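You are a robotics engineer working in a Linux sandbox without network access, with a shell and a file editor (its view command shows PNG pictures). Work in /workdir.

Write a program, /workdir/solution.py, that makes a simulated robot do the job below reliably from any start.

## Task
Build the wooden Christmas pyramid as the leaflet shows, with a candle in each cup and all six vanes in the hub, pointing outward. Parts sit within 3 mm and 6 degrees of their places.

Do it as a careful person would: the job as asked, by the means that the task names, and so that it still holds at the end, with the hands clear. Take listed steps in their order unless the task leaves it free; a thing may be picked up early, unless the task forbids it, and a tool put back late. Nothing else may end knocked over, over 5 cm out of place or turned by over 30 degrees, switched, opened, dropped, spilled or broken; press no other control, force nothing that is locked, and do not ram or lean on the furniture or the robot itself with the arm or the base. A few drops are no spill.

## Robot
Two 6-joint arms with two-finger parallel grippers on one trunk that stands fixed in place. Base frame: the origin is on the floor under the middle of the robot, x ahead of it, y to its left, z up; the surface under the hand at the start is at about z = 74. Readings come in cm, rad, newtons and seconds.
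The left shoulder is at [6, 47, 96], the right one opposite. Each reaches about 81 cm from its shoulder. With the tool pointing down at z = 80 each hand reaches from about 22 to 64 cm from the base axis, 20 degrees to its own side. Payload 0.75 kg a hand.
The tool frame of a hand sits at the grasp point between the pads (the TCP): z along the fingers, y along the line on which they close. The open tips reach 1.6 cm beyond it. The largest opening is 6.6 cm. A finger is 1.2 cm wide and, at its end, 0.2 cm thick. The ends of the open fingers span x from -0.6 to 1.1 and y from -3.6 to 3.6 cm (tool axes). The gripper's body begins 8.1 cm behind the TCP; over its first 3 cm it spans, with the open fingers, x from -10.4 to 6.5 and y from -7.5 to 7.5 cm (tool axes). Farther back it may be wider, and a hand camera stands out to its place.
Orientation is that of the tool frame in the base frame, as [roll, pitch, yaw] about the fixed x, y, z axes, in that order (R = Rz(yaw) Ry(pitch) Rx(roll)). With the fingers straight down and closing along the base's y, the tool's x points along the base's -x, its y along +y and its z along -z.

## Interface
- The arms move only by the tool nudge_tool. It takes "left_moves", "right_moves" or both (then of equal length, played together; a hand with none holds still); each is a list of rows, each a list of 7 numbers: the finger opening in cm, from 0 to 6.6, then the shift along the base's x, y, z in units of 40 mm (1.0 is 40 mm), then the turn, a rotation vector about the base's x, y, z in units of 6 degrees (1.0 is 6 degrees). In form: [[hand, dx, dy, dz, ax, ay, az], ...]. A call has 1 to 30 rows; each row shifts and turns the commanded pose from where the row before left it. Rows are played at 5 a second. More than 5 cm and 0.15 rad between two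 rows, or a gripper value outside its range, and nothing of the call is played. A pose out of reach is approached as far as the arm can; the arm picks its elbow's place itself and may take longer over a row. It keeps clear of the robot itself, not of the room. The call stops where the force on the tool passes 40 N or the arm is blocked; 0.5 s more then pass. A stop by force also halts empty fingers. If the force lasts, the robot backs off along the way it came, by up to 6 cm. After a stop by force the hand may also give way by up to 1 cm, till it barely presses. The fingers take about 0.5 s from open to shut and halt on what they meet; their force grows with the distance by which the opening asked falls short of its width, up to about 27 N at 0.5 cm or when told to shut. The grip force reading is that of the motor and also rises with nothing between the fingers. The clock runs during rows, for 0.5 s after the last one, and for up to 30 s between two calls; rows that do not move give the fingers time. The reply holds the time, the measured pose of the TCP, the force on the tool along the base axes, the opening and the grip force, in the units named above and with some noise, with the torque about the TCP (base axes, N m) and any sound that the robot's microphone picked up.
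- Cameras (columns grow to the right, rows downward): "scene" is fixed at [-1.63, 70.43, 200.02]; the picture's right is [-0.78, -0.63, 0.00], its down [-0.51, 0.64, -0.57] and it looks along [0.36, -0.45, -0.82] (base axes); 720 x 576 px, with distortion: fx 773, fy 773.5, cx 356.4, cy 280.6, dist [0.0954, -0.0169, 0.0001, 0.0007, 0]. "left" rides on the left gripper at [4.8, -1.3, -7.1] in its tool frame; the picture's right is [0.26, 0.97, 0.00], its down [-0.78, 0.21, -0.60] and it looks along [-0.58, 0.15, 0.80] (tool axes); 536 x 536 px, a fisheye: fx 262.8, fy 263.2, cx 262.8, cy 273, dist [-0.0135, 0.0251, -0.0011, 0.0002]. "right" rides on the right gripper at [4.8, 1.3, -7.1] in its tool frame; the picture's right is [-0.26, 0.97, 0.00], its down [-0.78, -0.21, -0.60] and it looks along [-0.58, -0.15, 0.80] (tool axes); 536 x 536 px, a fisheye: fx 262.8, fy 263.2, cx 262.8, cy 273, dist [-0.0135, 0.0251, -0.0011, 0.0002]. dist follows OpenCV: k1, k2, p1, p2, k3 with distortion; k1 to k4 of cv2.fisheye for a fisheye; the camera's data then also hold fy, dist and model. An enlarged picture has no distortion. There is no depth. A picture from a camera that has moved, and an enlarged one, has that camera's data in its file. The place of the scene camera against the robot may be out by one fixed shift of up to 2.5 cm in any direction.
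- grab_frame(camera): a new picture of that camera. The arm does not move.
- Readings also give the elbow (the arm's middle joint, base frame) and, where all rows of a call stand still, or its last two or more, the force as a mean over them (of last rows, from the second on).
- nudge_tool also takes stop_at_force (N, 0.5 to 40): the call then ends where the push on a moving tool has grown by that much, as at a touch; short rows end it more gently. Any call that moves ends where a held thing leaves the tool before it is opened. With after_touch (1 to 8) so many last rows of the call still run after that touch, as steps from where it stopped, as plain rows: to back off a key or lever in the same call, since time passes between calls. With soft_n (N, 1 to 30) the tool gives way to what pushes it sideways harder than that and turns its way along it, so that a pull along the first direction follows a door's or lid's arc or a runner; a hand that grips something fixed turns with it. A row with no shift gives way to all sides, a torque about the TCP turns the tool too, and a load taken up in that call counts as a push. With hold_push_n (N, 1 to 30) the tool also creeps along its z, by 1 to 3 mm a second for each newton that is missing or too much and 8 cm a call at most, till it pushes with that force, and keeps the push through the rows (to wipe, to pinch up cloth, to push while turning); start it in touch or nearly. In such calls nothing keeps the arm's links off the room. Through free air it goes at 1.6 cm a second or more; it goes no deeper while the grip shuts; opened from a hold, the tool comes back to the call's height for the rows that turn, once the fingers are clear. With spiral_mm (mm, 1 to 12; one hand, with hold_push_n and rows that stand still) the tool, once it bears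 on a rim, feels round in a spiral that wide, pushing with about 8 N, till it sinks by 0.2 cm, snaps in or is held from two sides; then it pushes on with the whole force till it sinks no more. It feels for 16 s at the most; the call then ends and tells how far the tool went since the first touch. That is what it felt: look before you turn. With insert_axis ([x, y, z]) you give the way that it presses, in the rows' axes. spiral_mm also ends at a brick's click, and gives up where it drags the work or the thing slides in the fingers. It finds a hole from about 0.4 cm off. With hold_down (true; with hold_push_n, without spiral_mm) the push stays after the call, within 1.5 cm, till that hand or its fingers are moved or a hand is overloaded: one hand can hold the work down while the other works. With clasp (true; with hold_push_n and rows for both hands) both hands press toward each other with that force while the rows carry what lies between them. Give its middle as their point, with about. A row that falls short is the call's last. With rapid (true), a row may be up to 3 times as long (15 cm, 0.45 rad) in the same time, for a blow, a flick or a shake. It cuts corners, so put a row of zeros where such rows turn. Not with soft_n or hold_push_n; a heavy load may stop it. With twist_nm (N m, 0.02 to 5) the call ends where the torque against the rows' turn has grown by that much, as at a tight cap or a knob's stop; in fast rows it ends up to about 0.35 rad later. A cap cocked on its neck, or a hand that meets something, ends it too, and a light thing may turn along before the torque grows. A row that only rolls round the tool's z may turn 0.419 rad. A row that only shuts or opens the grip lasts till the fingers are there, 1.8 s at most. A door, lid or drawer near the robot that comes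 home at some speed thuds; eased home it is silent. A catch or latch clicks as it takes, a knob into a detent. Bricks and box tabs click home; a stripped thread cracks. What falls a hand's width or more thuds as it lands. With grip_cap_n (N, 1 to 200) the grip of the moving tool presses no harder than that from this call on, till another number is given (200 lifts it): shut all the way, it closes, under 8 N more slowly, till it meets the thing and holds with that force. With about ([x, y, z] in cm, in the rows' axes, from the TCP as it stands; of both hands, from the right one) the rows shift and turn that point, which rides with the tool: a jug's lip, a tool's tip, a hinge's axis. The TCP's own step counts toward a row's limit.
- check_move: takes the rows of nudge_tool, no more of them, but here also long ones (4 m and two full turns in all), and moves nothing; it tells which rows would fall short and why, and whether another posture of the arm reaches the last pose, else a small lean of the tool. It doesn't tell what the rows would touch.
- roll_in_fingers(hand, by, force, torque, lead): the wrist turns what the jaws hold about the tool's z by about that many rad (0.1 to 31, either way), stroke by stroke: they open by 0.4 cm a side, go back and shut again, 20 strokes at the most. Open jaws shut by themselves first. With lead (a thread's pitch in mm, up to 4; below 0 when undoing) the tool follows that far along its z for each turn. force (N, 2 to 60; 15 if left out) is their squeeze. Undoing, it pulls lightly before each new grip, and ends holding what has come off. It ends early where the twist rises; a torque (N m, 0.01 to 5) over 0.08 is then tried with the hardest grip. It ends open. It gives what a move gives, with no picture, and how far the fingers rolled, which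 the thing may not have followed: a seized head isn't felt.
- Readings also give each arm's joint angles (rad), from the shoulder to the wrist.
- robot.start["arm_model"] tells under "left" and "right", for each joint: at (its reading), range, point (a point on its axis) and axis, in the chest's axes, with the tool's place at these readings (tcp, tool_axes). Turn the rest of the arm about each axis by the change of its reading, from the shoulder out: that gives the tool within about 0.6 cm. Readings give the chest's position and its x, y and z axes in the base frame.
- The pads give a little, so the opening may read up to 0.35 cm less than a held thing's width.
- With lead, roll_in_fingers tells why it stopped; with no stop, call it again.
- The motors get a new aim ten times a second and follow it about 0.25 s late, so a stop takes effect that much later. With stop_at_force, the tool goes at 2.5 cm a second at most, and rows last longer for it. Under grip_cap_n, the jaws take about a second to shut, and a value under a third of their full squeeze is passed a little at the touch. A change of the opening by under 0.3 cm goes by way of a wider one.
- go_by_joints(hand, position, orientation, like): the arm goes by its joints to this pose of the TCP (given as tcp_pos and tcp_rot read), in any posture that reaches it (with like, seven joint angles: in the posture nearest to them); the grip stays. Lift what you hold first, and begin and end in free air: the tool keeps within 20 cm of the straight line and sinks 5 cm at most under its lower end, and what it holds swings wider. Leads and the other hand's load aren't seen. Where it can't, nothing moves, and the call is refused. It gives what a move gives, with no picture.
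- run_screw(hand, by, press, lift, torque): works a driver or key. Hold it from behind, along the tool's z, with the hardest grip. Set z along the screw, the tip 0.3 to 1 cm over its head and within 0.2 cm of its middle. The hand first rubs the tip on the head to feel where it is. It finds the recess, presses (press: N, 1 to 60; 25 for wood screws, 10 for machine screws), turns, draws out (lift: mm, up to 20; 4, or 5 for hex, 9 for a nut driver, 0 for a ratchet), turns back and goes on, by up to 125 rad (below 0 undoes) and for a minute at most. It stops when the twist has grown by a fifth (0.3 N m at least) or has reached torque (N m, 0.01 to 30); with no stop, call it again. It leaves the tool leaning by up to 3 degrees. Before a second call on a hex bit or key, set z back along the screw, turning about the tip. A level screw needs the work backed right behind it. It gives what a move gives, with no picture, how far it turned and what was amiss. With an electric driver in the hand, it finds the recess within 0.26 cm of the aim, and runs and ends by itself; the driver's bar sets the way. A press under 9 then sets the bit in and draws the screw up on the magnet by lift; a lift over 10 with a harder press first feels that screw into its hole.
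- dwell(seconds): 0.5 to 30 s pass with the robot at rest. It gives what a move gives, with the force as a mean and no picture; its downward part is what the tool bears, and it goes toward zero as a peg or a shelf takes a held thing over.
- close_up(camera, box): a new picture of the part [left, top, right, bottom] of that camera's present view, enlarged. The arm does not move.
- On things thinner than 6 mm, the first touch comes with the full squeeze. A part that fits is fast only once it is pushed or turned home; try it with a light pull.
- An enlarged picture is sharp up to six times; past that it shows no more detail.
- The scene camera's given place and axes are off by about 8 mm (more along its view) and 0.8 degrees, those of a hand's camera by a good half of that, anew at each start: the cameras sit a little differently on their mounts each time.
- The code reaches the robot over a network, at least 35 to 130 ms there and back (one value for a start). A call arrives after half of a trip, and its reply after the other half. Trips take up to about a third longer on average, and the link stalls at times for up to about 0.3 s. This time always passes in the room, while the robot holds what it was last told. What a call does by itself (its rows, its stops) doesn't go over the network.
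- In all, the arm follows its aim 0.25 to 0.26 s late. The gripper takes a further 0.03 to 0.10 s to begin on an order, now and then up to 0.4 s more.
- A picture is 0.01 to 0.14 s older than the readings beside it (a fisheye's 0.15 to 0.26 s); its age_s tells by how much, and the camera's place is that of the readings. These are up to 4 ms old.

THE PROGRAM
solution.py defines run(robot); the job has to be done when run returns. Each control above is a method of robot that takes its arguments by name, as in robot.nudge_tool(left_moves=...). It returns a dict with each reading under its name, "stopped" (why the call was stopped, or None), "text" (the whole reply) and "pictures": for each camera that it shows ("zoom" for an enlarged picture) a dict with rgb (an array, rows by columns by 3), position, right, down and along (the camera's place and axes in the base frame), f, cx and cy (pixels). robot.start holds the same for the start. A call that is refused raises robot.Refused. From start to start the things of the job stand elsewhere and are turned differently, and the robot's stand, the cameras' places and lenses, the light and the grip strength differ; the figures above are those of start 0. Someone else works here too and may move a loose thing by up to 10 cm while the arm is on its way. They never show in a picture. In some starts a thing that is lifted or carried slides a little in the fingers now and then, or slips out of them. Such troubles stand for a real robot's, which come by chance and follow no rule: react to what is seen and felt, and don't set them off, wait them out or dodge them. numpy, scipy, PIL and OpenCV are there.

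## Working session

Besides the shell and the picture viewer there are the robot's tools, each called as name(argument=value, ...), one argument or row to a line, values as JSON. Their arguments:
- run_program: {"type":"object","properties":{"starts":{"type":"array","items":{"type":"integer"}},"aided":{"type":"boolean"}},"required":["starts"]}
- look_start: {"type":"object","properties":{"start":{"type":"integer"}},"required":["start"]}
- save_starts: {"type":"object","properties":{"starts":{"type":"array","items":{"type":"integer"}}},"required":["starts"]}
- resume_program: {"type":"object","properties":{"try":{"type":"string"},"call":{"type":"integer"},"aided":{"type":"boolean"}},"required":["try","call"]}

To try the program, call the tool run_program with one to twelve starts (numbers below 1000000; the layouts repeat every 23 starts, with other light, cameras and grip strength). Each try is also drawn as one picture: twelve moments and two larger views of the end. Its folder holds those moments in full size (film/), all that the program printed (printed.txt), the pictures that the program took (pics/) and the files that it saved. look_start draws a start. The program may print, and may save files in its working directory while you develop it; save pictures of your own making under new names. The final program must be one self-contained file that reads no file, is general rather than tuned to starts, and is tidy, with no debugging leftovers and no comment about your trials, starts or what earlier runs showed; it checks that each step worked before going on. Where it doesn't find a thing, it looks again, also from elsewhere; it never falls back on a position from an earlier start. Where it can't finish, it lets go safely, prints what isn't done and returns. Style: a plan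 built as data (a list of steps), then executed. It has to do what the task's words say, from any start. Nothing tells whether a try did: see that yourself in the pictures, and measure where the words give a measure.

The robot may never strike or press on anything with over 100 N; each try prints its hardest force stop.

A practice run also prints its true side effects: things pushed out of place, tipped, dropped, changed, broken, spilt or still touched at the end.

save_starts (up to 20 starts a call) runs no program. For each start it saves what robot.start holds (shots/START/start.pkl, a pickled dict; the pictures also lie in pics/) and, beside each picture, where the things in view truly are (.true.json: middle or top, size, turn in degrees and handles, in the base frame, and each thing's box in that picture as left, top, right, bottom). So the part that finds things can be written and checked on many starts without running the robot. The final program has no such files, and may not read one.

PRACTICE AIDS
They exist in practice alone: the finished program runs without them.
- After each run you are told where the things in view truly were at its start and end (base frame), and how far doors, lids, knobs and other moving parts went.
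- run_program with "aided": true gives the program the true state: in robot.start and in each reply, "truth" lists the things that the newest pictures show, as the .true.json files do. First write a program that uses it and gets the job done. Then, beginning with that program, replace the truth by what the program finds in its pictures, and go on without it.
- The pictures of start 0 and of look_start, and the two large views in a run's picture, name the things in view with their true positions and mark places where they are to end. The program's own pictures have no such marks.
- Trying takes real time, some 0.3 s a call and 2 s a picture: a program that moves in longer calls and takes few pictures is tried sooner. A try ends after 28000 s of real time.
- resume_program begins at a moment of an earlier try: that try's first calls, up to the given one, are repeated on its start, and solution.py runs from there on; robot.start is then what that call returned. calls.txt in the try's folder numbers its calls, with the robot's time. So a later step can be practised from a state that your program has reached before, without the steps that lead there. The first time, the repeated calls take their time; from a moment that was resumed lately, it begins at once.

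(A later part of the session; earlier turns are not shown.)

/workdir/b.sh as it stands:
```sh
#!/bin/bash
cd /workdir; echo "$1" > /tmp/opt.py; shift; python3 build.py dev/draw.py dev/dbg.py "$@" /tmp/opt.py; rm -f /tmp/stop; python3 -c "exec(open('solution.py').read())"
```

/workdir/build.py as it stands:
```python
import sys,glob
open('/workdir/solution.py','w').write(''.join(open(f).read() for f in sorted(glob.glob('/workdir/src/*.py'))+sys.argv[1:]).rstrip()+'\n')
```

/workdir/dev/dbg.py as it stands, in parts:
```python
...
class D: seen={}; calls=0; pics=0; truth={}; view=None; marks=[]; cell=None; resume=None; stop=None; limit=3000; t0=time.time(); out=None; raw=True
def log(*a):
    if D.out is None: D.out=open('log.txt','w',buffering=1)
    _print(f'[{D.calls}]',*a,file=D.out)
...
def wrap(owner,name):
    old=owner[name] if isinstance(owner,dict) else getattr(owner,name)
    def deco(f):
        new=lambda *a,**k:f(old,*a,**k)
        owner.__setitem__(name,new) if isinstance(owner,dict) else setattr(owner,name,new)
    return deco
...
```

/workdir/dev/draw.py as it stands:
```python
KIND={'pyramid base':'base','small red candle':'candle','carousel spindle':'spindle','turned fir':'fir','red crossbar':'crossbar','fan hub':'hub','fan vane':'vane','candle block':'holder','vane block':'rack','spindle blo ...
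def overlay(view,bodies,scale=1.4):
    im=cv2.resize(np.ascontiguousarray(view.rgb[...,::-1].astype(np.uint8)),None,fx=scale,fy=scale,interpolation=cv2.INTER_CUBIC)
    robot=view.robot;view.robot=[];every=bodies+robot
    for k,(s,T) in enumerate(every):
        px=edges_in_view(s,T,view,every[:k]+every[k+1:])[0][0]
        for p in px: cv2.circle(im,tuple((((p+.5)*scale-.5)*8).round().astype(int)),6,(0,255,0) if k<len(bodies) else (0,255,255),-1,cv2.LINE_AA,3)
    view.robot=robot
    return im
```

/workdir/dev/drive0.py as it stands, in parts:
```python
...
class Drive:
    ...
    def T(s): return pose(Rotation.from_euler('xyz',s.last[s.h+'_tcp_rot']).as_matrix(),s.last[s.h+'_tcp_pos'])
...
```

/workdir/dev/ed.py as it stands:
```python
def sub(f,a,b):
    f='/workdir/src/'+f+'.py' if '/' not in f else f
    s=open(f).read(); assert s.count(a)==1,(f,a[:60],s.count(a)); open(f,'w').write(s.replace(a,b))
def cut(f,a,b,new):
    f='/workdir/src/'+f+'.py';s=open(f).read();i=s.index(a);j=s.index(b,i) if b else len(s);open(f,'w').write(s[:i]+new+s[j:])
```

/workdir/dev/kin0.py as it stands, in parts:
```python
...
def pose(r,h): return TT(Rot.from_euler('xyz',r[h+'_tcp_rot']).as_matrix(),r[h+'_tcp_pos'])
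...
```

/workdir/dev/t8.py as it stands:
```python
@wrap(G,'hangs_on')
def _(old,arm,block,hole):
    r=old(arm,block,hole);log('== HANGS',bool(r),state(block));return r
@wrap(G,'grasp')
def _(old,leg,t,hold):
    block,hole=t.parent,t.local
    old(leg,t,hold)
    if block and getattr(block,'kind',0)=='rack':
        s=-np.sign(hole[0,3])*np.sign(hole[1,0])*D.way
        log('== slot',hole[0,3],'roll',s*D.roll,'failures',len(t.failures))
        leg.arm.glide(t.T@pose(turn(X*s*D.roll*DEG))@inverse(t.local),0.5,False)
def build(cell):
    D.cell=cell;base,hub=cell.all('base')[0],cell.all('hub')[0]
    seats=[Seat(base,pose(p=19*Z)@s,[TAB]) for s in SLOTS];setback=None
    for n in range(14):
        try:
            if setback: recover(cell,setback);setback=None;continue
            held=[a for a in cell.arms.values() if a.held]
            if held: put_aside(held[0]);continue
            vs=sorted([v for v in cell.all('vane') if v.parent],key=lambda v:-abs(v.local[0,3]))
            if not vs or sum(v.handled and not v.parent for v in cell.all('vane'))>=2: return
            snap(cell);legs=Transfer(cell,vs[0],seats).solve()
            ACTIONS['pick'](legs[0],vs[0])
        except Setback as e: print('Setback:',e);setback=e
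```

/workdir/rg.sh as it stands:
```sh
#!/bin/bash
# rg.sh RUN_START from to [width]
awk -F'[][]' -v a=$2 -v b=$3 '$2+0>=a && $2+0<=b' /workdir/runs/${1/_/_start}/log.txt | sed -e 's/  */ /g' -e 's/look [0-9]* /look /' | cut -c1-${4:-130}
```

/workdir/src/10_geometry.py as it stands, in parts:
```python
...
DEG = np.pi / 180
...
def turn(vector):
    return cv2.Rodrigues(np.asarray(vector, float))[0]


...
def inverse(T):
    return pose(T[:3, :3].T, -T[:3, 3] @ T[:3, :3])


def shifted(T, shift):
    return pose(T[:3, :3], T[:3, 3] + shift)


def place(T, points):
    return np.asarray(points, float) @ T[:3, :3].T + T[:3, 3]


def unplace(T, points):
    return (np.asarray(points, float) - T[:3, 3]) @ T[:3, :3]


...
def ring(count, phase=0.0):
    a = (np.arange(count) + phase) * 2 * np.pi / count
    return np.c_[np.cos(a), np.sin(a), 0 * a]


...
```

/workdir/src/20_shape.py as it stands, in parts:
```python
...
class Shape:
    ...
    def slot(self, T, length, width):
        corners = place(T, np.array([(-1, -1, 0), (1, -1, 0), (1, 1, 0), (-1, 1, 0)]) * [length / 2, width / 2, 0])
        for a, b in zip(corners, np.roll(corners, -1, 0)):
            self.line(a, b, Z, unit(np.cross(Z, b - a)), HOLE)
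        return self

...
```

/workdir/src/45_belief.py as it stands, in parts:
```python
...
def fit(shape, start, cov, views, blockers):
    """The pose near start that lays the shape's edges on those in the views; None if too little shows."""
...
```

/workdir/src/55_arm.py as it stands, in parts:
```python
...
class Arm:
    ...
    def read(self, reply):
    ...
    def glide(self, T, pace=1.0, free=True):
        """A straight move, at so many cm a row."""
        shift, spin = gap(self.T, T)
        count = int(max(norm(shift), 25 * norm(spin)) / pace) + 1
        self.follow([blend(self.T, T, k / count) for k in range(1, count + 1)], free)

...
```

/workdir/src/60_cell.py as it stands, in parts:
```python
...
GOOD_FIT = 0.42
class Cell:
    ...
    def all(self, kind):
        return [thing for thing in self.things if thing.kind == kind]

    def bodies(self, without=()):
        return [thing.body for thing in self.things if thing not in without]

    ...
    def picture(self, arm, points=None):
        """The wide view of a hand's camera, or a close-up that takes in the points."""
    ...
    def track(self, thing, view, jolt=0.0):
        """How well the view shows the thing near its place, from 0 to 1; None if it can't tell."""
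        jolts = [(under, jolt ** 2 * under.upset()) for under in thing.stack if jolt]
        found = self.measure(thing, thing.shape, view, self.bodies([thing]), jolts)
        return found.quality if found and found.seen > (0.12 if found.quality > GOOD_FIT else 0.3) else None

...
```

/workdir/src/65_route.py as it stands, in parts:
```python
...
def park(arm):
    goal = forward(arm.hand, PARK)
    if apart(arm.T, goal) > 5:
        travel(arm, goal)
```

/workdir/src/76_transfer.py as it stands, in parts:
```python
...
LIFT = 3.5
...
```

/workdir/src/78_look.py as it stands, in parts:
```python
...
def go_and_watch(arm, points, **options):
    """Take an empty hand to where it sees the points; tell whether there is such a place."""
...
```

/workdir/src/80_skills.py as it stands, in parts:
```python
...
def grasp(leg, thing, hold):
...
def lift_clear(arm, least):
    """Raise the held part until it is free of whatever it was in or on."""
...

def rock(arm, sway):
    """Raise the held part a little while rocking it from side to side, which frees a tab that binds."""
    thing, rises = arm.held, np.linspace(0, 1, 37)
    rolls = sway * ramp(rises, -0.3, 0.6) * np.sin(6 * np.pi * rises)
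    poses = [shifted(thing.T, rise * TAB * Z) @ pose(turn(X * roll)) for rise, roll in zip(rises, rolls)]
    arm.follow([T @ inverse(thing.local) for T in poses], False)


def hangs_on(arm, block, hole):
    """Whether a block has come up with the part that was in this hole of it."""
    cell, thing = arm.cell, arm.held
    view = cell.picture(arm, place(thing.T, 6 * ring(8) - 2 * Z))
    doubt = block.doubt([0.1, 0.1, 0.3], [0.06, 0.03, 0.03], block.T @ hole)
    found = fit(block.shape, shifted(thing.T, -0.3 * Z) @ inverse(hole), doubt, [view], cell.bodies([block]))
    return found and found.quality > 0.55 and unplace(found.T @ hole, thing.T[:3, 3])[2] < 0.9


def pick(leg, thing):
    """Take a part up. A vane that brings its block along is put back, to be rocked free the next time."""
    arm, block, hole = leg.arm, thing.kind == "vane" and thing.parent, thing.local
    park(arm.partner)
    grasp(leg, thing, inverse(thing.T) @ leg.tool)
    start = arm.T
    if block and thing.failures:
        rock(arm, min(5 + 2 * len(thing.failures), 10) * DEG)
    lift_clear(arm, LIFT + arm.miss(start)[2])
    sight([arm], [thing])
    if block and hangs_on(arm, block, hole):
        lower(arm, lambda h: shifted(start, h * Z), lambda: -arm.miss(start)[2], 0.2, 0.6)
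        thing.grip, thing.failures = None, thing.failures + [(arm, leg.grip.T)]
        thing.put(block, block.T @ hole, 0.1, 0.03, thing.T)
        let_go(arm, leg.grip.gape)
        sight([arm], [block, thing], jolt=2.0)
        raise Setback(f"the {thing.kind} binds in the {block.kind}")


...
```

```bash
cd /workdir && for s in 110 109 124 108; do echo $s; grep -E "slot|HANGS|SOUND" runs/036_start$s/log.txt | sed -E 's/rack est.*TRUE//;s/(slot -?[0-9]+\.[0-9])[0-9]*/\1/' | cut -c1-150 | paste - -; done; ./rg.sh 036_110 82 100
```

```text
110
[53] == slot -12.4 roll -6.0 failures 0	[59] == HANGS True  [38.9, -34.5, 78.7] yaw -77.0 tilt 0
[81] == slot -12.5 roll -6.0 failures 1	[89] == HANGS True  [39.3, -34.3, 75.3] yaw -76.0 tilt 0
[110] == slot -12.6 roll -6.0 failures 2	[118] == HANGS True  [39.4, -34.4, 75.3] yaw -76.0 tilt 0
[140] == slot -12.6 roll -6.0 failures 3	[148] == HANGS True  [39.3, -34.4, 75.3] yaw -75.0 tilt 0
[176] == slot -12.6 roll -6.0 failures 4	[184] == HANGS False  [39.6, -34.3, 75.3] yaw -74.0 tilt 0
[215] == slot -7.5 roll -6.0 failures 0	[221] == HANGS True  [39.6, -34.3, 78.6] yaw -74.0 tilt 0
[239] == slot -7.5 roll -6.0 failures 1	[247] == HANGS True  [39.8, -34.2, 78.9] yaw -73.0 tilt 2
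109
[55] == slot -12.5 roll -6.0 failures 0	[61] == HANGS True  [44.6, -24.8, 78.6] yaw -92.0 tilt 1
[89] == slot -12.5 roll -6.0 failures 1	[97] == HANGS True  [44.9, -24.8, 79.2] yaw -92.0 tilt 3
[129] == slot -12.6 roll -6.0 failures 2	[137] == HANGS False  [44.9, -24.8, 75.3] yaw -92.0 tilt 0
124
[54] == slot -12.5 roll 6.0 failures 0	[60] == HANGS True  [34.7, -25.2, 78.5] yaw -80.0 tilt 0
[79] == slot -12.4 roll 6.0 failures 1	[87] == HANGS False  [34.8, -25.1, 75.3] yaw -80.0 tilt 0
[118] == slot -7.5 roll 6.0 failures 0	[124] == HANGS True  [34.6, -25.2, 78.9] yaw -81.0 tilt 1
[143] == slot -7.5 roll 6.0 failures 1	[151] == HANGS False  [34.9, -24.9, 75.3] yaw -81.0 tilt 0
108
[53] == slot -12.4 roll 6.0 failures 0	[59] == HANGS True  [31.1, -22.8, 78.5] yaw -87.0 tilt 1
[79] == slot -12.4 roll 6.0 failures 1	[87] == HANGS False  [31.2, -22.6, 75.3] yaw -88.0 tilt 0
[121] == slot -2.4 roll 6.0 failures 0	[127] == HANGS True  [31.1, -22.6, 78.7] yaw -88.0 tilt 1
[148] == slot -2.4 roll 6.0 failures 1	[156] == HANGS False  [31.0, -22.3, 75.3] yaw -89.0 tilt 0
[82] == MOVED rack [38.7, -34.6, 75.6] [39.2, -34.4, 75.5] hands [ 27. 47. 107.] [ 38. -22. 79.]
[82] went [-0.1 1.8 0.8] miss [-0.2 -0.8 -0.9] F [-5.2 -4.4 1.7]
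[87] look r van:100/1.0mm/0.7d
[89] == HANGS True rack est [ 39.01 -34.48 75.3 ] tilt 0 TRUE [39.3, -34.3, 75.3] yaw -76.0 tilt 0
[90] went [-2.1 -1.3 -5.4] miss [-0.7 -0.9 -0.6] F [0.3 0.2 2.7]
[91] went [ 0.3 -0.1 -5.3] miss [-1. -0.8 -0.7] F [1.3 1.2 2.4]
[92] went [-0.4 -0.1 -5.1] miss [-0.6 -0.7 -0.9] F [0.4 0.5 3.3]
[93] went [-0.2 -0.1 -5.3] miss [-0.4 -0.6 -0.7] F [2.9 1. 2.1]
[94] went [-1.1 -0.7 -5.7] miss [ 0.6 0.1 -0.3] F [-2. -1.1 2.6]
[95] went [ 0.2 -0.4 -2.5] miss [ 0.4 0.4 -3.5] F [-1.9 -0.4 5.2]
[96] went [-0. -0. -1.2] miss [ 0.4 0.4 -4.8] F [-3.2 -4.5 8.1]
[97] went [ 0. 0.3 -0.7] miss [ 0.4 0.1 -5.3] F [-3.6 -4.4 9.4]
[97] lower 3.55 -> 0.42 (0.20) False
[99] jaws r 1.58 1.6 moved [0.13 0.02 0.09] [-0.8 0. -0.3]
```

```bash
cd /workdir && python3 - <<'E'
exec(open('dev/ed.py').read())
cut('80_skills','def hangs_on','def pick','''def hangs_on(arm, block, hole):
    """Whether a block has come up with the part that was in this hole; a look from the side has to confirm it."""
    cell, thing = arm.cell, arm.held
    points = place(thing.T, 6 * ring(8) - 2 * Z)

    def shows(eye):
        view = cell.picture(eye, points)
        cell.track(thing, view)
        doubt = block.doubt([0.1, 0.1, 0.3], [0.06, 0.03, 0.03], block.T @ hole)
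        found = fit(block.shape, shifted(thing.T, -0.3 * Z) @ inverse(hole), doubt, [view], cell.bodies([block]))
        return found and found.quality > 0.5 and unplace(found.T @ hole, thing.T[:3, 3])[2] < 1.1

    return shows(arm) and (not go_and_watch(arm.partner, points, distance=(20, 45)) or shows(arm.partner))


''')
sub('80_skills','''    if block and hangs_on(arm, block, hole):
''','''    if block and hangs_on(arm, block, hole):
''')
E
cat >> dev/t8.py <<'E'
@wrap(G,'fit')
def _(old,shape,start,cov,views,blockers):
    r=old(shape,start,cov,views,blockers)
    if r and sys._getframe(2).f_code.co_name=='shows': log('== fit',views[0].arm.hand,'q %.2f seen %.2f'%(r.quality,r.seen),'dz %.1f'%r.change[2])
    return r
E
./b.sh "D.limit=1500;D.roll=6;D.way=-1" dev/t8.py
```

```text
(no output)
```

run_program(
  starts=[110,225,216,223],
  aided=true,
)

```text
start 110: the program ran to its end; ended at 347 s after 203 calls; force stops 0; side effects: none; picture: runs/037_start110/film.png
truly, at the start (base frame, cm): pyramid base middle [52.0, -5.0, 83.0], turned -90.0 degrees; small red candle middle [34.9, 28.7, 78.1], turned -90.0 degrees; small red candle middle [35.0, 24.7, 78.1], turned -90.0 degrees; small red candle middle [35.0, 20.7, 78.1], turned -90.0 degrees; small red candle middle [35.0, 16.7, 78.1], turned -90.0 degrees; carousel spindle middle [49.7, 33.5, 83.4], turned 138.0 degrees; turned fir middle [36.0, 2.2, 78.0], turned -19.0 degrees; red crossbar middle [65.8, 16.1, 74.6], turned 142.0 degrees; fan hub middle [61.9, -24.2, 76.6], turned -158.0 degrees; fan vane middle [40.1, -21.4, 76.6], turned 13.0 degrees; fan vane middle [41.2, -26.3, 76.6], turned 13.0 degrees; fan vane middle [60.2, -40.2, 75.0], turned 33.0 degrees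; fan vane middle [43.4, -36.0, 76.6], turned 13.0 degrees; fan vane middle [33.6, -8.4, 75.0], turned 18.0 degrees; fan vane middle [37.5, -55.0, 75.0], turned 136.0 degrees; vane block middle [38.8, -34.5, 75.3], turned -77.0 degrees
truly, at the end (base frame, cm): pyramid base middle [52.0, -5.0, 83.0], turned -90.0 degrees; small red candle middle [34.9, 28.7, 78.1], turned -90.0 degrees; small red candle middle [35.0, 24.7, 78.1], turned -90.0 degrees; small red candle middle [35.0, 20.7, 78.1], turned -90.0 degrees; small red candle middle [35.0, 16.7, 78.1], turned -90.0 degrees; carousel spindle middle [49.7, 33.5, 83.4], turned 138.0 degrees; turned fir middle [36.0, 2.2, 78.0], turned -19.0 degrees; red crossbar middle [65.8, 16.1, 74.6], turned 142.0 degrees; fan hub middle [61.9, -24.2, 76.6], turned -158.0 degrees; fan vane middle [59.1, -30.0, 75.8], turned 49.0 degrees; fan vane middle [51.7, -25.2, 75.0], turned 101.0 degrees; fan vane middle [60.2, -40.2, 75.0], turned 33.0 degrees; fan vane middle [44.0, -35.9, 76.6], turned 15.0 degrees; fan vane middle [33.6, -8.4, 75.0], turned 18.0 degrees; fan vane middle [37.5, -55.0, 75.0], turned 136.0 degrees; vane block middle [39.3, -34.6, 75.3], turned -75.0 degrees
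Setback: the vane binds in the rack
Setback: the vane is not where it was
Setback: the vane binds in the rack
Not done: candle 1 in a cup, candle 2 in a cup, candle 3 in a cup, candle 4 in a cup, spindle in the bearing, fir over the spindle, crossbar on the posts, hub on the spindle, vane 1 in the hub, vane 2 in the hub, vane 3 in the hub, vane 4 in the hub, vane 5 in the hub, vane 6 in the hub

start 225: the program ran to its end; ended at 362 s after 231 calls; force stops 0; side effects: none; picture: runs/037_start225/film.png
truly, at the start (base frame, cm): pyramid base middle [52.0, -5.0, 83.0], turned -90.0 degrees; small red candle middle [34.9, 28.7, 78.1], turned -90.0 degrees; small red candle middle [35.0, 24.7, 78.1], turned -90.0 degrees; small red candle middle [35.0, 20.7, 78.1], turned -90.0 degrees; small red candle middle [35.0, 16.7, 78.1], turned -90.0 degrees; carousel spindle middle [49.7, 33.5, 83.4], turned 138.0 degrees; turned fir middle [36.0, 2.2, 78.0], turned -19.0 degrees; red crossbar middle [65.8, 16.1, 74.6], turned 142.0 degrees; fan hub middle [61.9, -24.2, 76.6], turned -158.0 degrees; fan vane middle [40.1, -21.4, 76.6], turned 13.0 degrees; fan vane middle [41.2, -26.3, 76.6], turned 13.0 degrees; fan vane middle [60.2, -40.2, 75.0], turned 33.0 degrees; fan vane middle [43.4, -36.0, 76.6], turned 13.0 degrees; fan vane middle [33.6, -8.4, 75.0], turned 18.0 degrees; fan vane middle [37.5, -55.0, 75.0], turned 136.0 degrees; vane block middle [38.8, -34.5, 75.3], turned -77.0 degrees
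truly, at the end (base frame, cm): pyramid base middle [52.0, -5.0, 83.0], turned -90.0 degrees; small red candle middle [34.9, 28.7, 78.1], turned -90.0 degrees; small red candle middle [35.0, 24.7, 78.1], turned -90.0 degrees; small red candle middle [35.0, 20.7, 78.1], turned -90.0 degrees; small red candle middle [35.0, 16.7, 78.1], turned -90.0 degrees; carousel spindle middle [49.7, 33.5, 83.4], turned 138.0 degrees; turned fir middle [36.0, 2.2, 78.0], turned -19.0 degrees; red crossbar middle [65.8, 16.1, 74.6], turned 142.0 degrees; fan hub middle [61.9, -24.2, 76.6], turned -158.0 degrees; fan vane middle [48.2, -41.6, 75.0], turned -150.0 degrees; fan vane middle [44.7, -23.9, 75.0], turned -92.0 degrees; fan vane middle [60.2, -40.2, 75.0], turned 33.0 degrees; fan vane middle [44.1, -35.7, 76.6], turned 15.0 degrees; fan vane middle [33.6, -8.4, 75.0], turned 18.0 degrees; fan vane middle [37.5, -55.0, 75.0], turned 136.0 degrees; vane block middle [39.4, -34.4, 75.3], turned -75.0 degrees
Setback: the vane binds in the rack
Setback: the vane binds in the rack
Setback: the vane binds in the rack
Not done: candle 1 in a cup, candle 2 in a cup, candle 3 in a cup, candle 4 in a cup, spindle in the bearing, fir over the spindle, crossbar on the posts, hub on the spindle, vane 1 in the hub, vane 2 in the hub, vane 3 in the hub, vane 4 in the hub, vane 5 in the hub, vane 6 in the hub

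start 216: the program ran to its end; ended at 255 s after 128 calls; force stops 0; side effects: pyr vane block was pushed out of place; picture: runs/037_start216/film.png
truly, at the start (base frame, cm): pyramid base middle [54.2, -1.1, 83.0], turned 174.0 degrees; small red candle middle [33.9, 25.2, 78.1], turned -84.0 degrees; small red candle middle [34.3, 21.2, 78.1], turned -84.0 degrees; small red candle middle [34.8, 17.3, 78.1], turned -84.0 degrees; small red candle middle [35.2, 13.3, 78.1], turned -84.0 degrees; carousel spindle middle [47.8, 43.6, 83.9], turned 152.0 degrees; turned fir middle [32.7, 34.2, 78.0], turned -80.0 degrees; red crossbar middle [69.9, 21.2, 74.6], turned -103.0 degrees; fan hub middle [62.8, -20.8, 76.6], turned -88.0 degrees; fan vane middle [34.3, 1.9, 75.0], turned 137.0 degrees; fan vane middle [49.8, -21.1, 75.0], turned 102.0 degrees; fan vane middle [56.6, -48.7, 75.0], turned -13.0 degrees; fan vane middle [63.5, -36.1, 75.0], turned -51.0 degrees; fan vane middle [39.8, -31.9, 76.6], turned 10.0 degrees; fan vane middle [40.7, -36.8, 76.6], turned 10.0 degrees; vane block middle [34.3, -25.3, 75.3], turned -80.0 degrees
truly, at the end (base frame, cm): pyramid base middle [54.2, -1.1, 83.0], turned 174.0 degrees; small red candle middle [33.9, 25.2, 78.1], turned -84.0 degrees; small red candle middle [34.3, 21.2, 78.1], turned -84.0 degrees; small red candle middle [34.8, 17.3, 78.1], turned -84.0 degrees; small red candle middle [35.2, 13.3, 78.1], turned -84.0 degrees; carousel spindle middle [47.8, 43.6, 83.9], turned 152.0 degrees; turned fir middle [32.7, 34.2, 78.0], turned -80.0 degrees; red crossbar middle [69.9, 21.2, 74.6], turned -103.0 degrees; fan hub middle [63.5, -20.7, 76.6], turned -83.0 degrees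; fan vane middle [34.3, 1.9, 75.0], turned 137.0 degrees; fan vane middle [52.7, -57.5, 75.0], turned -19.0 degrees; fan vane middle [49.8, -59.9, 75.0], turned -14.0 degrees; fan vane middle [69.4, -47.6, 75.0], turned 30.0 degrees; fan vane middle [29.6, -68.1, 76.6], turned -31.0 degrees; fan vane middle [44.2, -39.3, 75.0], turned 179.0 degrees; vane block middle [29.9, -59.5, 75.3], turned -121.0 degrees
Setback: the rack is not where it was
Setback: the rack is nowhere to be seen
Not done: candle 1 in a cup, candle 2 in a cup, candle 3 in a cup, candle 4 in a cup, spindle in the bearing, fir over the spindle, crossbar on the posts, hub on the spindle, vane 1 in the hub, vane 2 in the hub, vane 3 in the hub, vane 4 in the hub, vane 5 in the hub, vane 6 in the hub

start 223: the program ran to its end; ended at 327 s after 197 calls; force stops 0; side effects: none; picture: runs/037_start223/film.png
truly, at the start (base frame, cm): pyramid base middle [47.0, 5.0, 83.0], turned -90.0 degrees; small red candle middle [27.3, 33.6, 78.1], turned -82.0 degrees; small red candle middle [27.9, 29.7, 78.1], turned -82.0 degrees; small red candle middle [28.4, 25.7, 78.1], turned -82.0 degrees; small red candle middle [29.0, 21.8, 78.1], turned -82.0 degrees; carousel spindle middle [40.2, 24.2, 83.9], turned -150.0 degrees; turned fir middle [63.6, 12.7, 78.0], turned 80.0 degrees; red crossbar middle [67.2, 33.2, 74.6], turned 17.0 degrees; fan hub middle [57.9, -19.6, 76.6], turned 51.0 degrees; fan vane middle [30.1, 1.9, 75.0], turned -137.0 degrees; fan vane middle [46.8, -13.8, 75.0], turned -82.0 degrees; fan vane middle [62.1, -31.8, 75.0], turned -36.0 degrees; fan vane middle [35.4, -25.0, 76.6], turned 2.0 degrees; fan vane middle [48.5, -32.8, 75.0], turned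 -30.0 degrees; fan vane middle [35.7, -35.0, 76.6], turned 2.0 degrees; vane block middle [31.1, -22.6, 75.3], turned -88.0 degrees
truly, at the end (base frame, cm): pyramid base middle [47.0, 5.0, 83.0], turned -90.0 degrees; small red candle middle [27.3, 33.6, 78.1], turned -82.0 degrees; small red candle middle [27.9, 29.7, 78.1], turned -82.0 degrees; small red candle middle [28.4, 25.7, 78.1], turned -82.0 degrees; small red candle middle [29.0, 21.8, 78.1], turned -82.0 degrees; carousel spindle middle [40.2, 24.2, 83.9], turned -150.0 degrees; turned fir middle [63.6, 12.7, 78.0], turned 80.0 degrees; red crossbar middle [67.2, 33.2, 74.6], turned 17.0 degrees; fan hub middle [57.9, -19.6, 76.6], turned 51.0 degrees; fan vane middle [30.1, 1.9, 75.0], turned -137.0 degrees; fan vane middle [46.8, -13.8, 75.0], turned -82.0 degrees; fan vane middle [62.1, -31.8, 75.0], turned -36.0 degrees; fan vane middle [38.1, -29.8, 75.0], turned -103.0 degrees; fan vane middle [48.5, -32.8, 75.0], turned -30.0 degrees; fan vane middle [46.1, -39.4, 75.0], turned -104.0 degrees; candle block middle [28.1, 27.7, 75.0], turned -82.0 degrees
Setback: the vane binds in the rack
Setback: the vane binds in the rack
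Setback: the vane is not where it was
Not done: candle 1 in a cup, candle 2 in a cup, candle 3 in a cup, candle 4 in a cup, spindle in the bearing, fir over the spindle, crossbar on the posts, hub on the spindle, vane 1 in the hub, vane 2 in the hub, vane 3 in the hub, vane 4 in the hub, vane 5 in the hub, vane 6 in the hub
```

```bash
cd /workdir && for s in 110 225 216 223; do echo $s; grep -E "slot|HANGS|SOUND|== fit" runs/037_start$s/log.txt | sed -E 's/rack est.*TRUE//;s/(slot -?[0-9]+\.[0-9])[0-9]*/\1/;s/\[[0-9]*\] == (fit|slot)//' | tr '\n' ' ' | sed -E 's/(tilt [0-9]+)/\1\n/g'; done
```

```text
110
 12.4 roll -6.0 failures 0  right q 0.91 seen 0.19 dz 0.4  left q 0.75 seen 0.64 dz -1.0 [64] == HANGS True  [39.2, -34.3, 78.4] yaw -76.0 tilt 1
  12.5 roll -6.0 failures 1  right q 0.90 seen 0.17 dz -1.0  left q 0.17 seen 0.62 dz -1.6 [99] == HANGS False  [39.2, -34.6, 75.3] yaw -76.0 tilt 0
  7.5 roll -6.0 failures 0  right q 0.84 seen 0.26 dz -0.1  left q 0.70 seen 0.65 dz -0.5 [156] == HANGS True  [39.4, -34.5, 78.6] yaw -75.0 tilt 0
  7.5 roll -6.0 failures 1  right q 0.84 seen 0.29 dz -0.2 [186] == HANGS False  [39.3, -34.6, 75.3] yaw -75.0 tilt 0
 225
 12.5 roll -6.0 failures 0  right q 0.87 seen 0.18 dz 0.2  left q 0.60 seen 0.60 dz 0.5 [65] == HANGS True  [39.0, -34.3, 78.0] yaw -76.0 tilt 3
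  12.5 roll -6.0 failures 1  right q 0.93 seen 0.16 dz 0.2  left q 0.78 seen 0.54 dz -1.7 [100] == HANGS True  [39.3, -34.2, 78.0] yaw -76.0 tilt 2
  12.5 roll -6.0 failures 2  right q 0.33 seen 0.26 dz -2.1 [137] == HANGS False  [39.1, -34.5, 75.3] yaw -76.0 tilt 0
  7.5 roll -6.0 failures 0  right q 0.82 seen 0.23 dz -0.2  left q 0.67 seen 0.78 dz -0.4 [182] == HANGS True  [39.2, -34.4, 78.8] yaw -76.0 tilt 0
  7.5 roll -6.0 failures 1  right q 0.81 seen 0.26 dz -0.7 [213] == HANGS False  [39.4, -34.4, 75.3] yaw -75.0 tilt 0
 216
 -12.5 roll 6.0 failures 0  right q 0.73 seen 0.14 dz -1.0  left q 0.47 seen 0.40 dz -1.0 [63] == HANGS False  [34.6, -25.3, 78.4] yaw -80.0 tilt 1
 [108] SOUND heard: thud 223
 12.5 roll 6.0 failures 0  right q 0.89 seen 0.15 dz -1.0  left q 0.54 seen 0.38 dz -1.6 [64] == HANGS True  [31.2, -22.8, 78.6] yaw -88.0 tilt 1
  12.5 roll 6.0 failures 1  right q 0.56 seen 0.12 dz -0.8 [96] == HANGS False  [31.4, -22.7, 75.3] yaw -89.0 tilt 0
  2.4 roll 6.0 failures 0  right q 0.81 seen 0.21 dz 0.1  left q 0.83 seen 0.46 dz -0.2 [137] == HANGS True  [31.3, -22.8, 78.6] yaw -90.0 tilt 2
  2.4 roll 6.0 failures 1  right q 0.04 seen 0.21 dz 0.2 [165] == HANGS False  [31.5, -22.4, 75.3] yaw -90.0 tilt 0
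 
```

```bash
cd /workdir && python3 - <<'E'
exec(open('dev/ed.py').read())
cut('80_skills','def rock','    lift_clear(arm, LIFT + arm','''def unwedge(arm, block, lean):
    """Lean the held vane towards its block's middle, so that the block's weight cannot wedge the tab in the slot."""
    vane = arm.held
    leaning = vane.T @ pose(turn(-X * np.copysign(lean, unplace(vane.T, block.middle)[1])))
    arm.glide(shifted(leaning, 0.2 * Z) @ inverse(vane.local), 0.5, False)


def hangs_on(arm, block, hole):
    """Whether a block has come up with the vane that was in this hole; if it seems so, the other hand looks too."""
    cell, vane = arm.cell, arm.held
    points = place(vane.T, 6 * ring(8) - 2 * Z)

    def hanging(view):
        cell.track(vane, view)
        doubt = block.doubt([0.1, 0.1, 0.3], [0.06, 0.03, 0.03], block.T @ hole)
        found = fit(block.shape, shifted(vane.T, -0.3 * Z) @ inverse(hole), doubt, [view], cell.bodies([block]))
        return found.quality if found and unplace(found.T @ hole, vane.T[:3, 3])[2] < 1.1 else 0

    if hanging(cell.picture(arm, points)) < GOOD_FIT:
        return False
    if not go_and_watch(arm.partner, points, distance=(20, 45)):
        return True
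    view = cell.picture(arm.partner, points)
    return max(hanging(view), 0.5) > (cell.track(block, view, 1.0) or 0)


def pick(leg, thing):
    """Take a part up; a vane that brings its block along is put back."""
    arm, block, hole = leg.arm, thing.kind == "vane" and thing.parent, thing.local
    park(arm.partner)
    grasp(leg, thing, inverse(thing.T) @ leg.tool)
    start = arm.T
    if block:
        unwedge(arm, block, min(4 + 2 * len(thing.failures), 8) * DEG)
''')
cut('dev/t8.py','        s=-np.sign','def build','''        n=sum(v.handled for v in D.cell.all('vane'));roll=(11 if not t.failures else 5) if n==1 else -4 if n==2 else 0
        s=np.sign(unplace(t.T,block.middle)[1])
        log('== slot',hole[0,3],'roll',roll,'failures',len(t.failures))
        leg.arm.glide(t.T@pose(turn(X*s*roll*DEG))@inverse(t.local),0.5,False)
''')
sub('dev/t8.py',"=='shows'","=='hanging'");sub('dev/t8.py',">=2: return",">=3: return")
E
./b.sh "D.limit=1500" dev/t8.py
```

```text
Traceback (most recent call last):
  File "<stdin>", line 37, in <module>
  File "<string>", line 5, in cut
FileNotFoundError: [Errno 2] No such file or directory: '/workdir/src/dev/t8.py.py'
```

run_program(
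  starts=[110,225,216,223,224],
  aided=true,
)

```text
start 110: the program ran to its end; ended at 130 s after 74 calls; force stops 0; side effects: none; picture: runs/038_start110/film.png
truly, at the start (base frame, cm): pyramid base middle [52.0, -5.0, 83.0], turned -90.0 degrees; small red candle middle [34.9, 28.7, 78.1], turned -90.0 degrees; small red candle middle [35.0, 24.7, 78.1], turned -90.0 degrees; small red candle middle [35.0, 20.7, 78.1], turned -90.0 degrees; small red candle middle [35.0, 16.7, 78.1], turned -90.0 degrees; carousel spindle middle [49.7, 33.5, 83.4], turned 138.0 degrees; turned fir middle [36.0, 2.2, 78.0], turned -19.0 degrees; red crossbar middle [65.8, 16.1, 74.6], turned 142.0 degrees; fan hub middle [61.9, -24.2, 76.6], turned -158.0 degrees; fan vane middle [40.1, -21.4, 76.6], turned 13.0 degrees; fan vane middle [41.2, -26.3, 76.6], turned 13.0 degrees; fan vane middle [60.2, -40.2, 75.0], turned 33.0 degrees; fan vane middle [43.4, -36.0, 76.6], turned 13.0 degrees; fan vane middle [33.6, -8.4, 75.0], turned 18.0 degrees; fan vane middle [37.5, -55.0, 75.0], turned 136.0 degrees; vane block middle [38.8, -34.5, 75.3], turned -77.0 degrees
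truly, at the end (base frame, cm): pyramid base middle [52.0, -5.0, 83.0], turned -90.0 degrees; small red candle middle [34.9, 28.7, 78.1], turned -90.0 degrees; small red candle middle [35.0, 24.7, 78.1], turned -90.0 degrees; small red candle middle [35.0, 20.7, 78.1], turned -90.0 degrees; small red candle middle [35.0, 16.7, 78.1], turned -90.0 degrees; carousel spindle middle [49.7, 33.5, 83.4], turned 138.0 degrees; turned fir middle [36.0, 2.2, 78.0], turned -19.0 degrees; red crossbar middle [65.8, 16.1, 74.6], turned 142.0 degrees; fan hub middle [61.9, -24.2, 76.6], turned -158.0 degrees; fan vane middle [57.3, -33.6, 75.0], turned 178.0 degrees; fan vane middle [41.2, -26.3, 76.6], turned 13.0 degrees; fan vane middle [60.2, -40.2, 75.0], turned 33.0 degrees; fan vane middle [43.4, -36.1, 76.6], turned 13.0 degrees; fan vane middle [33.6, -8.4, 75.0], turned 18.0 degrees; fan vane middle [37.5, -55.0, 75.0], turned 136.0 degrees; vane block middle [38.7, -34.6, 75.3], turned -77.0 degrees
Not done: candle 1 in a cup, candle 2 in a cup, candle 3 in a cup, candle 4 in a cup, spindle in the bearing, fir over the spindle, crossbar on the posts, hub on the spindle, vane 1 in the hub, vane 2 in the hub, vane 3 in the hub, vane 4 in the hub, vane 5 in the hub, vane 6 in the hub
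CRASH tion.py", line 2492, in <lambda>
    new=lambda *a,**k:f(old,*a,**k)
                      ~^^^^^^^^^^^^
  File "solution.py", line 2620, in _
    s=-np.sign(hole[0,3])*np.sign(hole[1,0])*D.way
                                             ^^^^^
AttributeError: type object 'D' has no attribute 'way'

start 225: the program ran to its end; ended at 122 s after 74 calls; force stops 0; side effects: none; picture: runs/038_start225/film.png
truly, at the start (base frame, cm): pyramid base middle [52.0, -5.0, 83.0], turned -90.0 degrees; small red candle middle [34.9, 28.7, 78.1], turned -90.0 degrees; small red candle middle [35.0, 24.7, 78.1], turned -90.0 degrees; small red candle middle [35.0, 20.7, 78.1], turned -90.0 degrees; small red candle middle [35.0, 16.7, 78.1], turned -90.0 degrees; carousel spindle middle [49.7, 33.5, 83.4], turned 138.0 degrees; turned fir middle [36.0, 2.2, 78.0], turned -19.0 degrees; red crossbar middle [65.8, 16.1, 74.6], turned 142.0 degrees; fan hub middle [61.9, -24.2, 76.6], turned -158.0 degrees; fan vane middle [40.1, -21.4, 76.6], turned 13.0 degrees; fan vane middle [41.2, -26.3, 76.6], turned 13.0 degrees; fan vane middle [60.2, -40.2, 75.0], turned 33.0 degrees; fan vane middle [43.4, -36.0, 76.6], turned 13.0 degrees; fan vane middle [33.6, -8.4, 75.0], turned 18.0 degrees; fan vane middle [37.5, -55.0, 75.0], turned 136.0 degrees; vane block middle [38.8, -34.5, 75.3], turned -77.0 degrees
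truly, at the end (base frame, cm): pyramid base middle [52.0, -5.0, 83.0], turned -90.0 degrees; small red candle middle [34.9, 28.7, 78.1], turned -90.0 degrees; small red candle middle [35.0, 24.7, 78.1], turned -90.0 degrees; small red candle middle [35.0, 20.7, 78.1], turned -90.0 degrees; small red candle middle [35.0, 16.7, 78.1], turned -90.0 degrees; carousel spindle middle [49.7, 33.5, 83.4], turned 138.0 degrees; turned fir middle [36.0, 2.2, 78.0], turned -19.0 degrees; red crossbar middle [65.8, 16.1, 74.6], turned 142.0 degrees; fan hub middle [61.9, -24.2, 76.6], turned -158.0 degrees; fan vane middle [53.9, -23.0, 75.0], turned -76.0 degrees; fan vane middle [41.2, -26.3, 76.6], turned 13.0 degrees; fan vane middle [60.2, -40.2, 75.0], turned 33.0 degrees; fan vane middle [43.4, -36.0, 76.6], turned 13.0 degrees; fan vane middle [33.6, -8.4, 75.0], turned 18.0 degrees; fan vane middle [37.5, -55.0, 75.0], turned 136.0 degrees; vane block middle [38.8, -34.5, 75.3], turned -77.0 degrees
Not done: candle 1 in a cup, candle 2 in a cup, candle 3 in a cup, candle 4 in a cup, spindle in the bearing, fir over the spindle, crossbar on the posts, hub on the spindle, vane 1 in the hub, vane 2 in the hub, vane 3 in the hub, vane 4 in the hub, vane 5 in the hub, vane 6 in the hub
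CRASH tion.py", line 2492, in <lambda>
    new=lambda *a,**k:f(old,*a,**k)
                      ~^^^^^^^^^^^^
  File "solution.py", line 2620, in _
    s=-np.sign(hole[0,3])*np.sign(hole[1,0])*D.way
                                             ^^^^^
AttributeError: type object 'D' has no attribute 'way'

start 216: the program ran to its end; ended at 122 s after 73 calls; force stops 0; side effects: none; picture: runs/038_start216/film.png
truly, at the start (base frame, cm): pyramid base middle [54.2, -1.1, 83.0], turned 174.0 degrees; small red candle middle [33.9, 25.2, 78.1], turned -84.0 degrees; small red candle middle [34.3, 21.2, 78.1], turned -84.0 degrees; small red candle middle [34.8, 17.3, 78.1], turned -84.0 degrees; small red candle middle [35.2, 13.3, 78.1], turned -84.0 degrees; carousel spindle middle [47.8, 43.6, 83.9], turned 152.0 degrees; turned fir middle [32.7, 34.2, 78.0], turned -80.0 degrees; red crossbar middle [69.9, 21.2, 74.6], turned -103.0 degrees; fan hub middle [62.8, -20.8, 76.6], turned -88.0 degrees; fan vane middle [34.3, 1.9, 75.0], turned 137.0 degrees; fan vane middle [49.8, -21.1, 75.0], turned 102.0 degrees; fan vane middle [56.6, -48.7, 75.0], turned -13.0 degrees; fan vane middle [63.5, -36.1, 75.0], turned -51.0 degrees; fan vane middle [39.8, -31.9, 76.6], turned 10.0 degrees; fan vane middle [40.7, -36.8, 76.6], turned 10.0 degrees; vane block middle [34.3, -25.3, 75.3], turned -80.0 degrees
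truly, at the end (base frame, cm): pyramid base middle [54.2, -1.1, 83.0], turned 174.0 degrees; small red candle middle [33.9, 25.2, 78.1], turned -84.0 degrees; small red candle middle [34.3, 21.2, 78.1], turned -84.0 degrees; small red candle middle [34.8, 17.3, 78.1], turned -84.0 degrees; small red candle middle [35.2, 13.3, 78.1], turned -84.0 degrees; carousel spindle middle [47.8, 43.6, 83.9], turned 152.0 degrees; turned fir middle [32.7, 34.2, 78.0], turned -80.0 degrees; red crossbar middle [69.9, 21.2, 74.6], turned -103.0 degrees; fan hub middle [62.8, -20.8, 76.6], turned -88.0 degrees; fan vane middle [34.3, 1.9, 75.0], turned 137.0 degrees; fan vane middle [49.8, -21.1, 75.0], turned 102.0 degrees; fan vane middle [56.6, -48.7, 75.0], turned -13.0 degrees; fan vane middle [63.5, -36.1, 75.0], turned -51.0 degrees; fan vane middle [39.8, -31.9, 76.6], turned 10.0 degrees; fan vane middle [45.5, -43.0, 75.0], turned -38.0 degrees; vane block middle [34.3, -25.3, 75.3], turned -80.0 degrees
Not done: candle 1 in a cup, candle 2 in a cup, candle 3 in a cup, candle 4 in a cup, spindle in the bearing, fir over the spindle, crossbar on the posts, hub on the spindle, vane 1 in the hub, vane 2 in the hub, vane 3 in the hub, vane 4 in the hub, vane 5 in the hub, vane 6 in the hub
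CRASH tion.py", line 2492, in <lambda>
    new=lambda *a,**k:f(old,*a,**k)
                      ~^^^^^^^^^^^^
  File "solution.py", line 2620, in _
    s=-np.sign(hole[0,3])*np.sign(hole[1,0])*D.way
                                             ^^^^^
AttributeError: type object 'D' has no attribute 'way'

start 223: the program ran to its end; ended at 139 s after 76 calls; force stops 0; side effects: none; picture: runs/038_start223/film.png
truly, at the start (base frame, cm): pyramid base middle [47.0, 5.0, 83.0], turned -90.0 degrees; small red candle middle [27.3, 33.6, 78.1], turned -82.0 degrees; small red candle middle [27.9, 29.7, 78.1], turned -82.0 degrees; small red candle middle [28.4, 25.7, 78.1], turned -82.0 degrees; small red candle middle [29.0, 21.8, 78.1], turned -82.0 degrees; carousel spindle middle [40.2, 24.2, 83.9], turned -150.0 degrees; turned fir middle [63.6, 12.7, 78.0], turned 80.0 degrees; red crossbar middle [67.2, 33.2, 74.6], turned 17.0 degrees; fan hub middle [57.9, -19.6, 76.6], turned 51.0 degrees; fan vane middle [30.1, 1.9, 75.0], turned -137.0 degrees; fan vane middle [46.8, -13.8, 75.0], turned -82.0 degrees; fan vane middle [62.1, -31.8, 75.0], turned -36.0 degrees; fan vane middle [35.4, -25.0, 76.6], turned 2.0 degrees; fan vane middle [48.5, -32.8, 75.0], turned -30.0 degrees; fan vane middle [35.7, -35.0, 76.6], turned 2.0 degrees; vane block middle [31.1, -22.6, 75.3], turned -88.0 degrees
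truly, at the end (base frame, cm): pyramid base middle [47.0, 5.0, 83.0], turned -90.0 degrees; small red candle middle [27.3, 33.6, 78.1], turned -82.0 degrees; small red candle middle [27.9, 29.7, 78.1], turned -82.0 degrees; small red candle middle [28.4, 25.7, 78.1], turned -82.0 degrees; small red candle middle [29.0, 21.8, 78.1], turned -82.0 degrees; carousel spindle middle [40.2, 24.2, 83.9], turned -150.0 degrees; turned fir middle [63.6, 12.7, 78.0], turned 80.0 degrees; red crossbar middle [67.2, 33.2, 74.6], turned 17.0 degrees; fan hub middle [57.9, -19.6, 76.6], turned 51.0 degrees; fan vane middle [30.1, 1.9, 75.0], turned -137.0 degrees; fan vane middle [46.8, -13.8, 75.0], turned -82.0 degrees; fan vane middle [62.1, -31.8, 75.0], turned -36.0 degrees; fan vane middle [35.5, -24.9, 76.6], turned 2.0 degrees; fan vane middle [48.5, -32.8, 75.0], turned -30.0 degrees; fan vane middle [40.9, -40.3, 75.0], turned 149.0 degrees; candle block middle [28.1, 27.7, 75.0], turned -82.0 degrees
Not done: candle 1 in a cup, candle 2 in a cup, candle 3 in a cup, candle 4 in a cup, spindle in the bearing, fir over the spindle, crossbar on the posts, hub on the spindle, vane 1 in the hub, vane 2 in the hub, vane 3 in the hub, vane 4 in the hub, vane 5 in the hub, vane 6 in the hub
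CRASH tion.py", line 2492, in <lambda>
    new=lambda *a,**k:f(old,*a,**k)
                      ~^^^^^^^^^^^^
  File "solution.py", line 2620, in _
    s=-np.sign(hole[0,3])*np.sign(hole[1,0])*D.way
                                             ^^^^^
AttributeError: type object 'D' has no attribute 'way'

start 224: the program ran to its end; ended at 140 s after 73 calls; force stops 0; side effects: none; picture: runs/038_start224/film.png
truly, at the start (base frame, cm): pyramid base middle [59.5, 6.6, 83.0], turned 89.0 degrees; small red candle middle [39.5, 41.6, 78.1], turned -86.0 degrees; small red candle middle [39.8, 37.6, 78.1], turned -86.0 degrees; small red candle middle [40.1, 33.7, 78.1], turned -86.0 degrees; small red candle middle [40.4, 29.7, 78.1], turned -86.0 degrees; carousel spindle middle [50.5, 35.0, 84.4], turned -98.0 degrees; turned fir middle [58.2, 23.2, 78.0], turned -99.0 degrees; red crossbar middle [66.7, 34.4, 74.6], turned -89.0 degrees; fan hub middle [63.0, -12.2, 76.6], turned 170.0 degrees; fan vane middle [49.2, -12.6, 76.6], turned -3.0 degrees; fan vane middle [51.7, -22.2, 75.0], turned -10.0 degrees; fan vane middle [38.0, -18.1, 75.0], turned -101.0 degrees; fan vane middle [72.8, -29.6, 75.0], turned 169.0 degrees; fan vane middle [38.1, 6.5, 75.0], turned 51.0 degrees; fan vane middle [47.7, -47.2, 75.0], turned -128.0 degrees; vane block middle [44.3, -24.9, 75.3], turned -93.0 degrees
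truly, at the end (base frame, cm): pyramid base middle [59.5, 6.6, 83.0], turned 89.0 degrees; small red candle middle [39.5, 41.6, 78.1], turned -86.0 degrees; small red candle middle [39.8, 37.6, 78.1], turned -86.0 degrees; small red candle middle [40.1, 33.7, 78.1], turned -86.0 degrees; small red candle middle [40.4, 29.7, 78.1], turned -86.0 degrees; carousel spindle middle [50.5, 35.0, 84.4], turned -98.0 degrees; turned fir middle [58.2, 23.2, 78.0], turned -99.0 degrees; red crossbar middle [66.7, 34.4, 74.6], turned -89.0 degrees; fan hub middle [63.0, -12.2, 76.6], turned 170.0 degrees; fan vane middle [56.2, -32.1, 75.0], turned 145.0 degrees; fan vane middle [51.7, -22.2, 75.0], turned -10.0 degrees; fan vane middle [38.0, -18.1, 75.0], turned -101.0 degrees; fan vane middle [72.8, -29.6, 75.0], turned 169.0 degrees; fan vane middle [38.1, 6.5, 75.0], turned 51.0 degrees; fan vane middle [47.7, -47.2, 75.0], turned -128.0 degrees; candle block middle [39.9, 35.6, 75.0], turned -86.0 degrees
Not done: candle 1 in a cup, candle 2 in a cup, candle 3 in a cup, candle 4 in a cup, spindle in the bearing, fir over the spindle, crossbar on the posts, hub on the spindle, vane 1 in the hub, vane 2 in the hub, vane 3 in the hub, vane 4 in the hub, vane 5 in the hub, vane 6 in the hub
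CRASH tion.py", line 2492, in <lambda>
    new=lambda *a,**k:f(old,*a,**k)
                      ~^^^^^^^^^^^^
  File "solution.py", line 2620, in _
    s=-np.sign(hole[0,3])*np.sign(hole[1,0])*D.way
                                             ^^^^^
AttributeError: type object 'D' has no attribute 'way'
```

```bash
cd /workdir && for s in 110 225 216 223 224; do echo $s; grep -E "slot|HANGS|SOUND|== fit|look [0-9]+ l van:[^ ]* rac[^ ]*$" runs/038_start$s/log.txt | sed -E 's/rack est.*TRUE//;s/(slot -?[0-9]+\.[0-9])[0-9]*/\1/;s/\[[0-9]*\] == (fit|slot)//;s/\[[0-9]*\] +look.*rac/rac/' | tr '\n' ' ' | sed -E 's/(tilt [0-9]+)/\1\n/g'; done
```

```text
110
225
216
223
224
```

```bash
cd /workdir && sed -i "s#    f='/workdir/src/'+f+'.py';s=open#    f='/workdir/src/'+f+'.py' if '/' not in f else f;s=open#" dev/ed.py && python3 - <<'E'
exec(open('dev/ed.py').read())
cut('dev/t8.py','        s=-np.sign','def build','''        n=sum(v.handled for v in D.cell.all('vane'));roll=(11 if not t.failures else 5) if n==1 else -4 if n==2 else 0
        s=np.sign(unplace(t.T,block.middle)[1])
        log('== slot',hole[0,3],'roll',roll,'failures',len(t.failures))
        leg.arm.glide(t.T@pose(turn(X*s*roll*DEG))@inverse(t.local),0.5,False)
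''')
sub('dev/t8.py',"=='shows'","=='hanging'");sub('dev/t8.py',">=2: return",">=3: return")
E
./b.sh "D.limit=1500" dev/t8.py && grep -n "D.way\|D.roll\|def unwedge\|rock(" solution.py
```

```text
1930:def unwedge(arm, block, lean):
```

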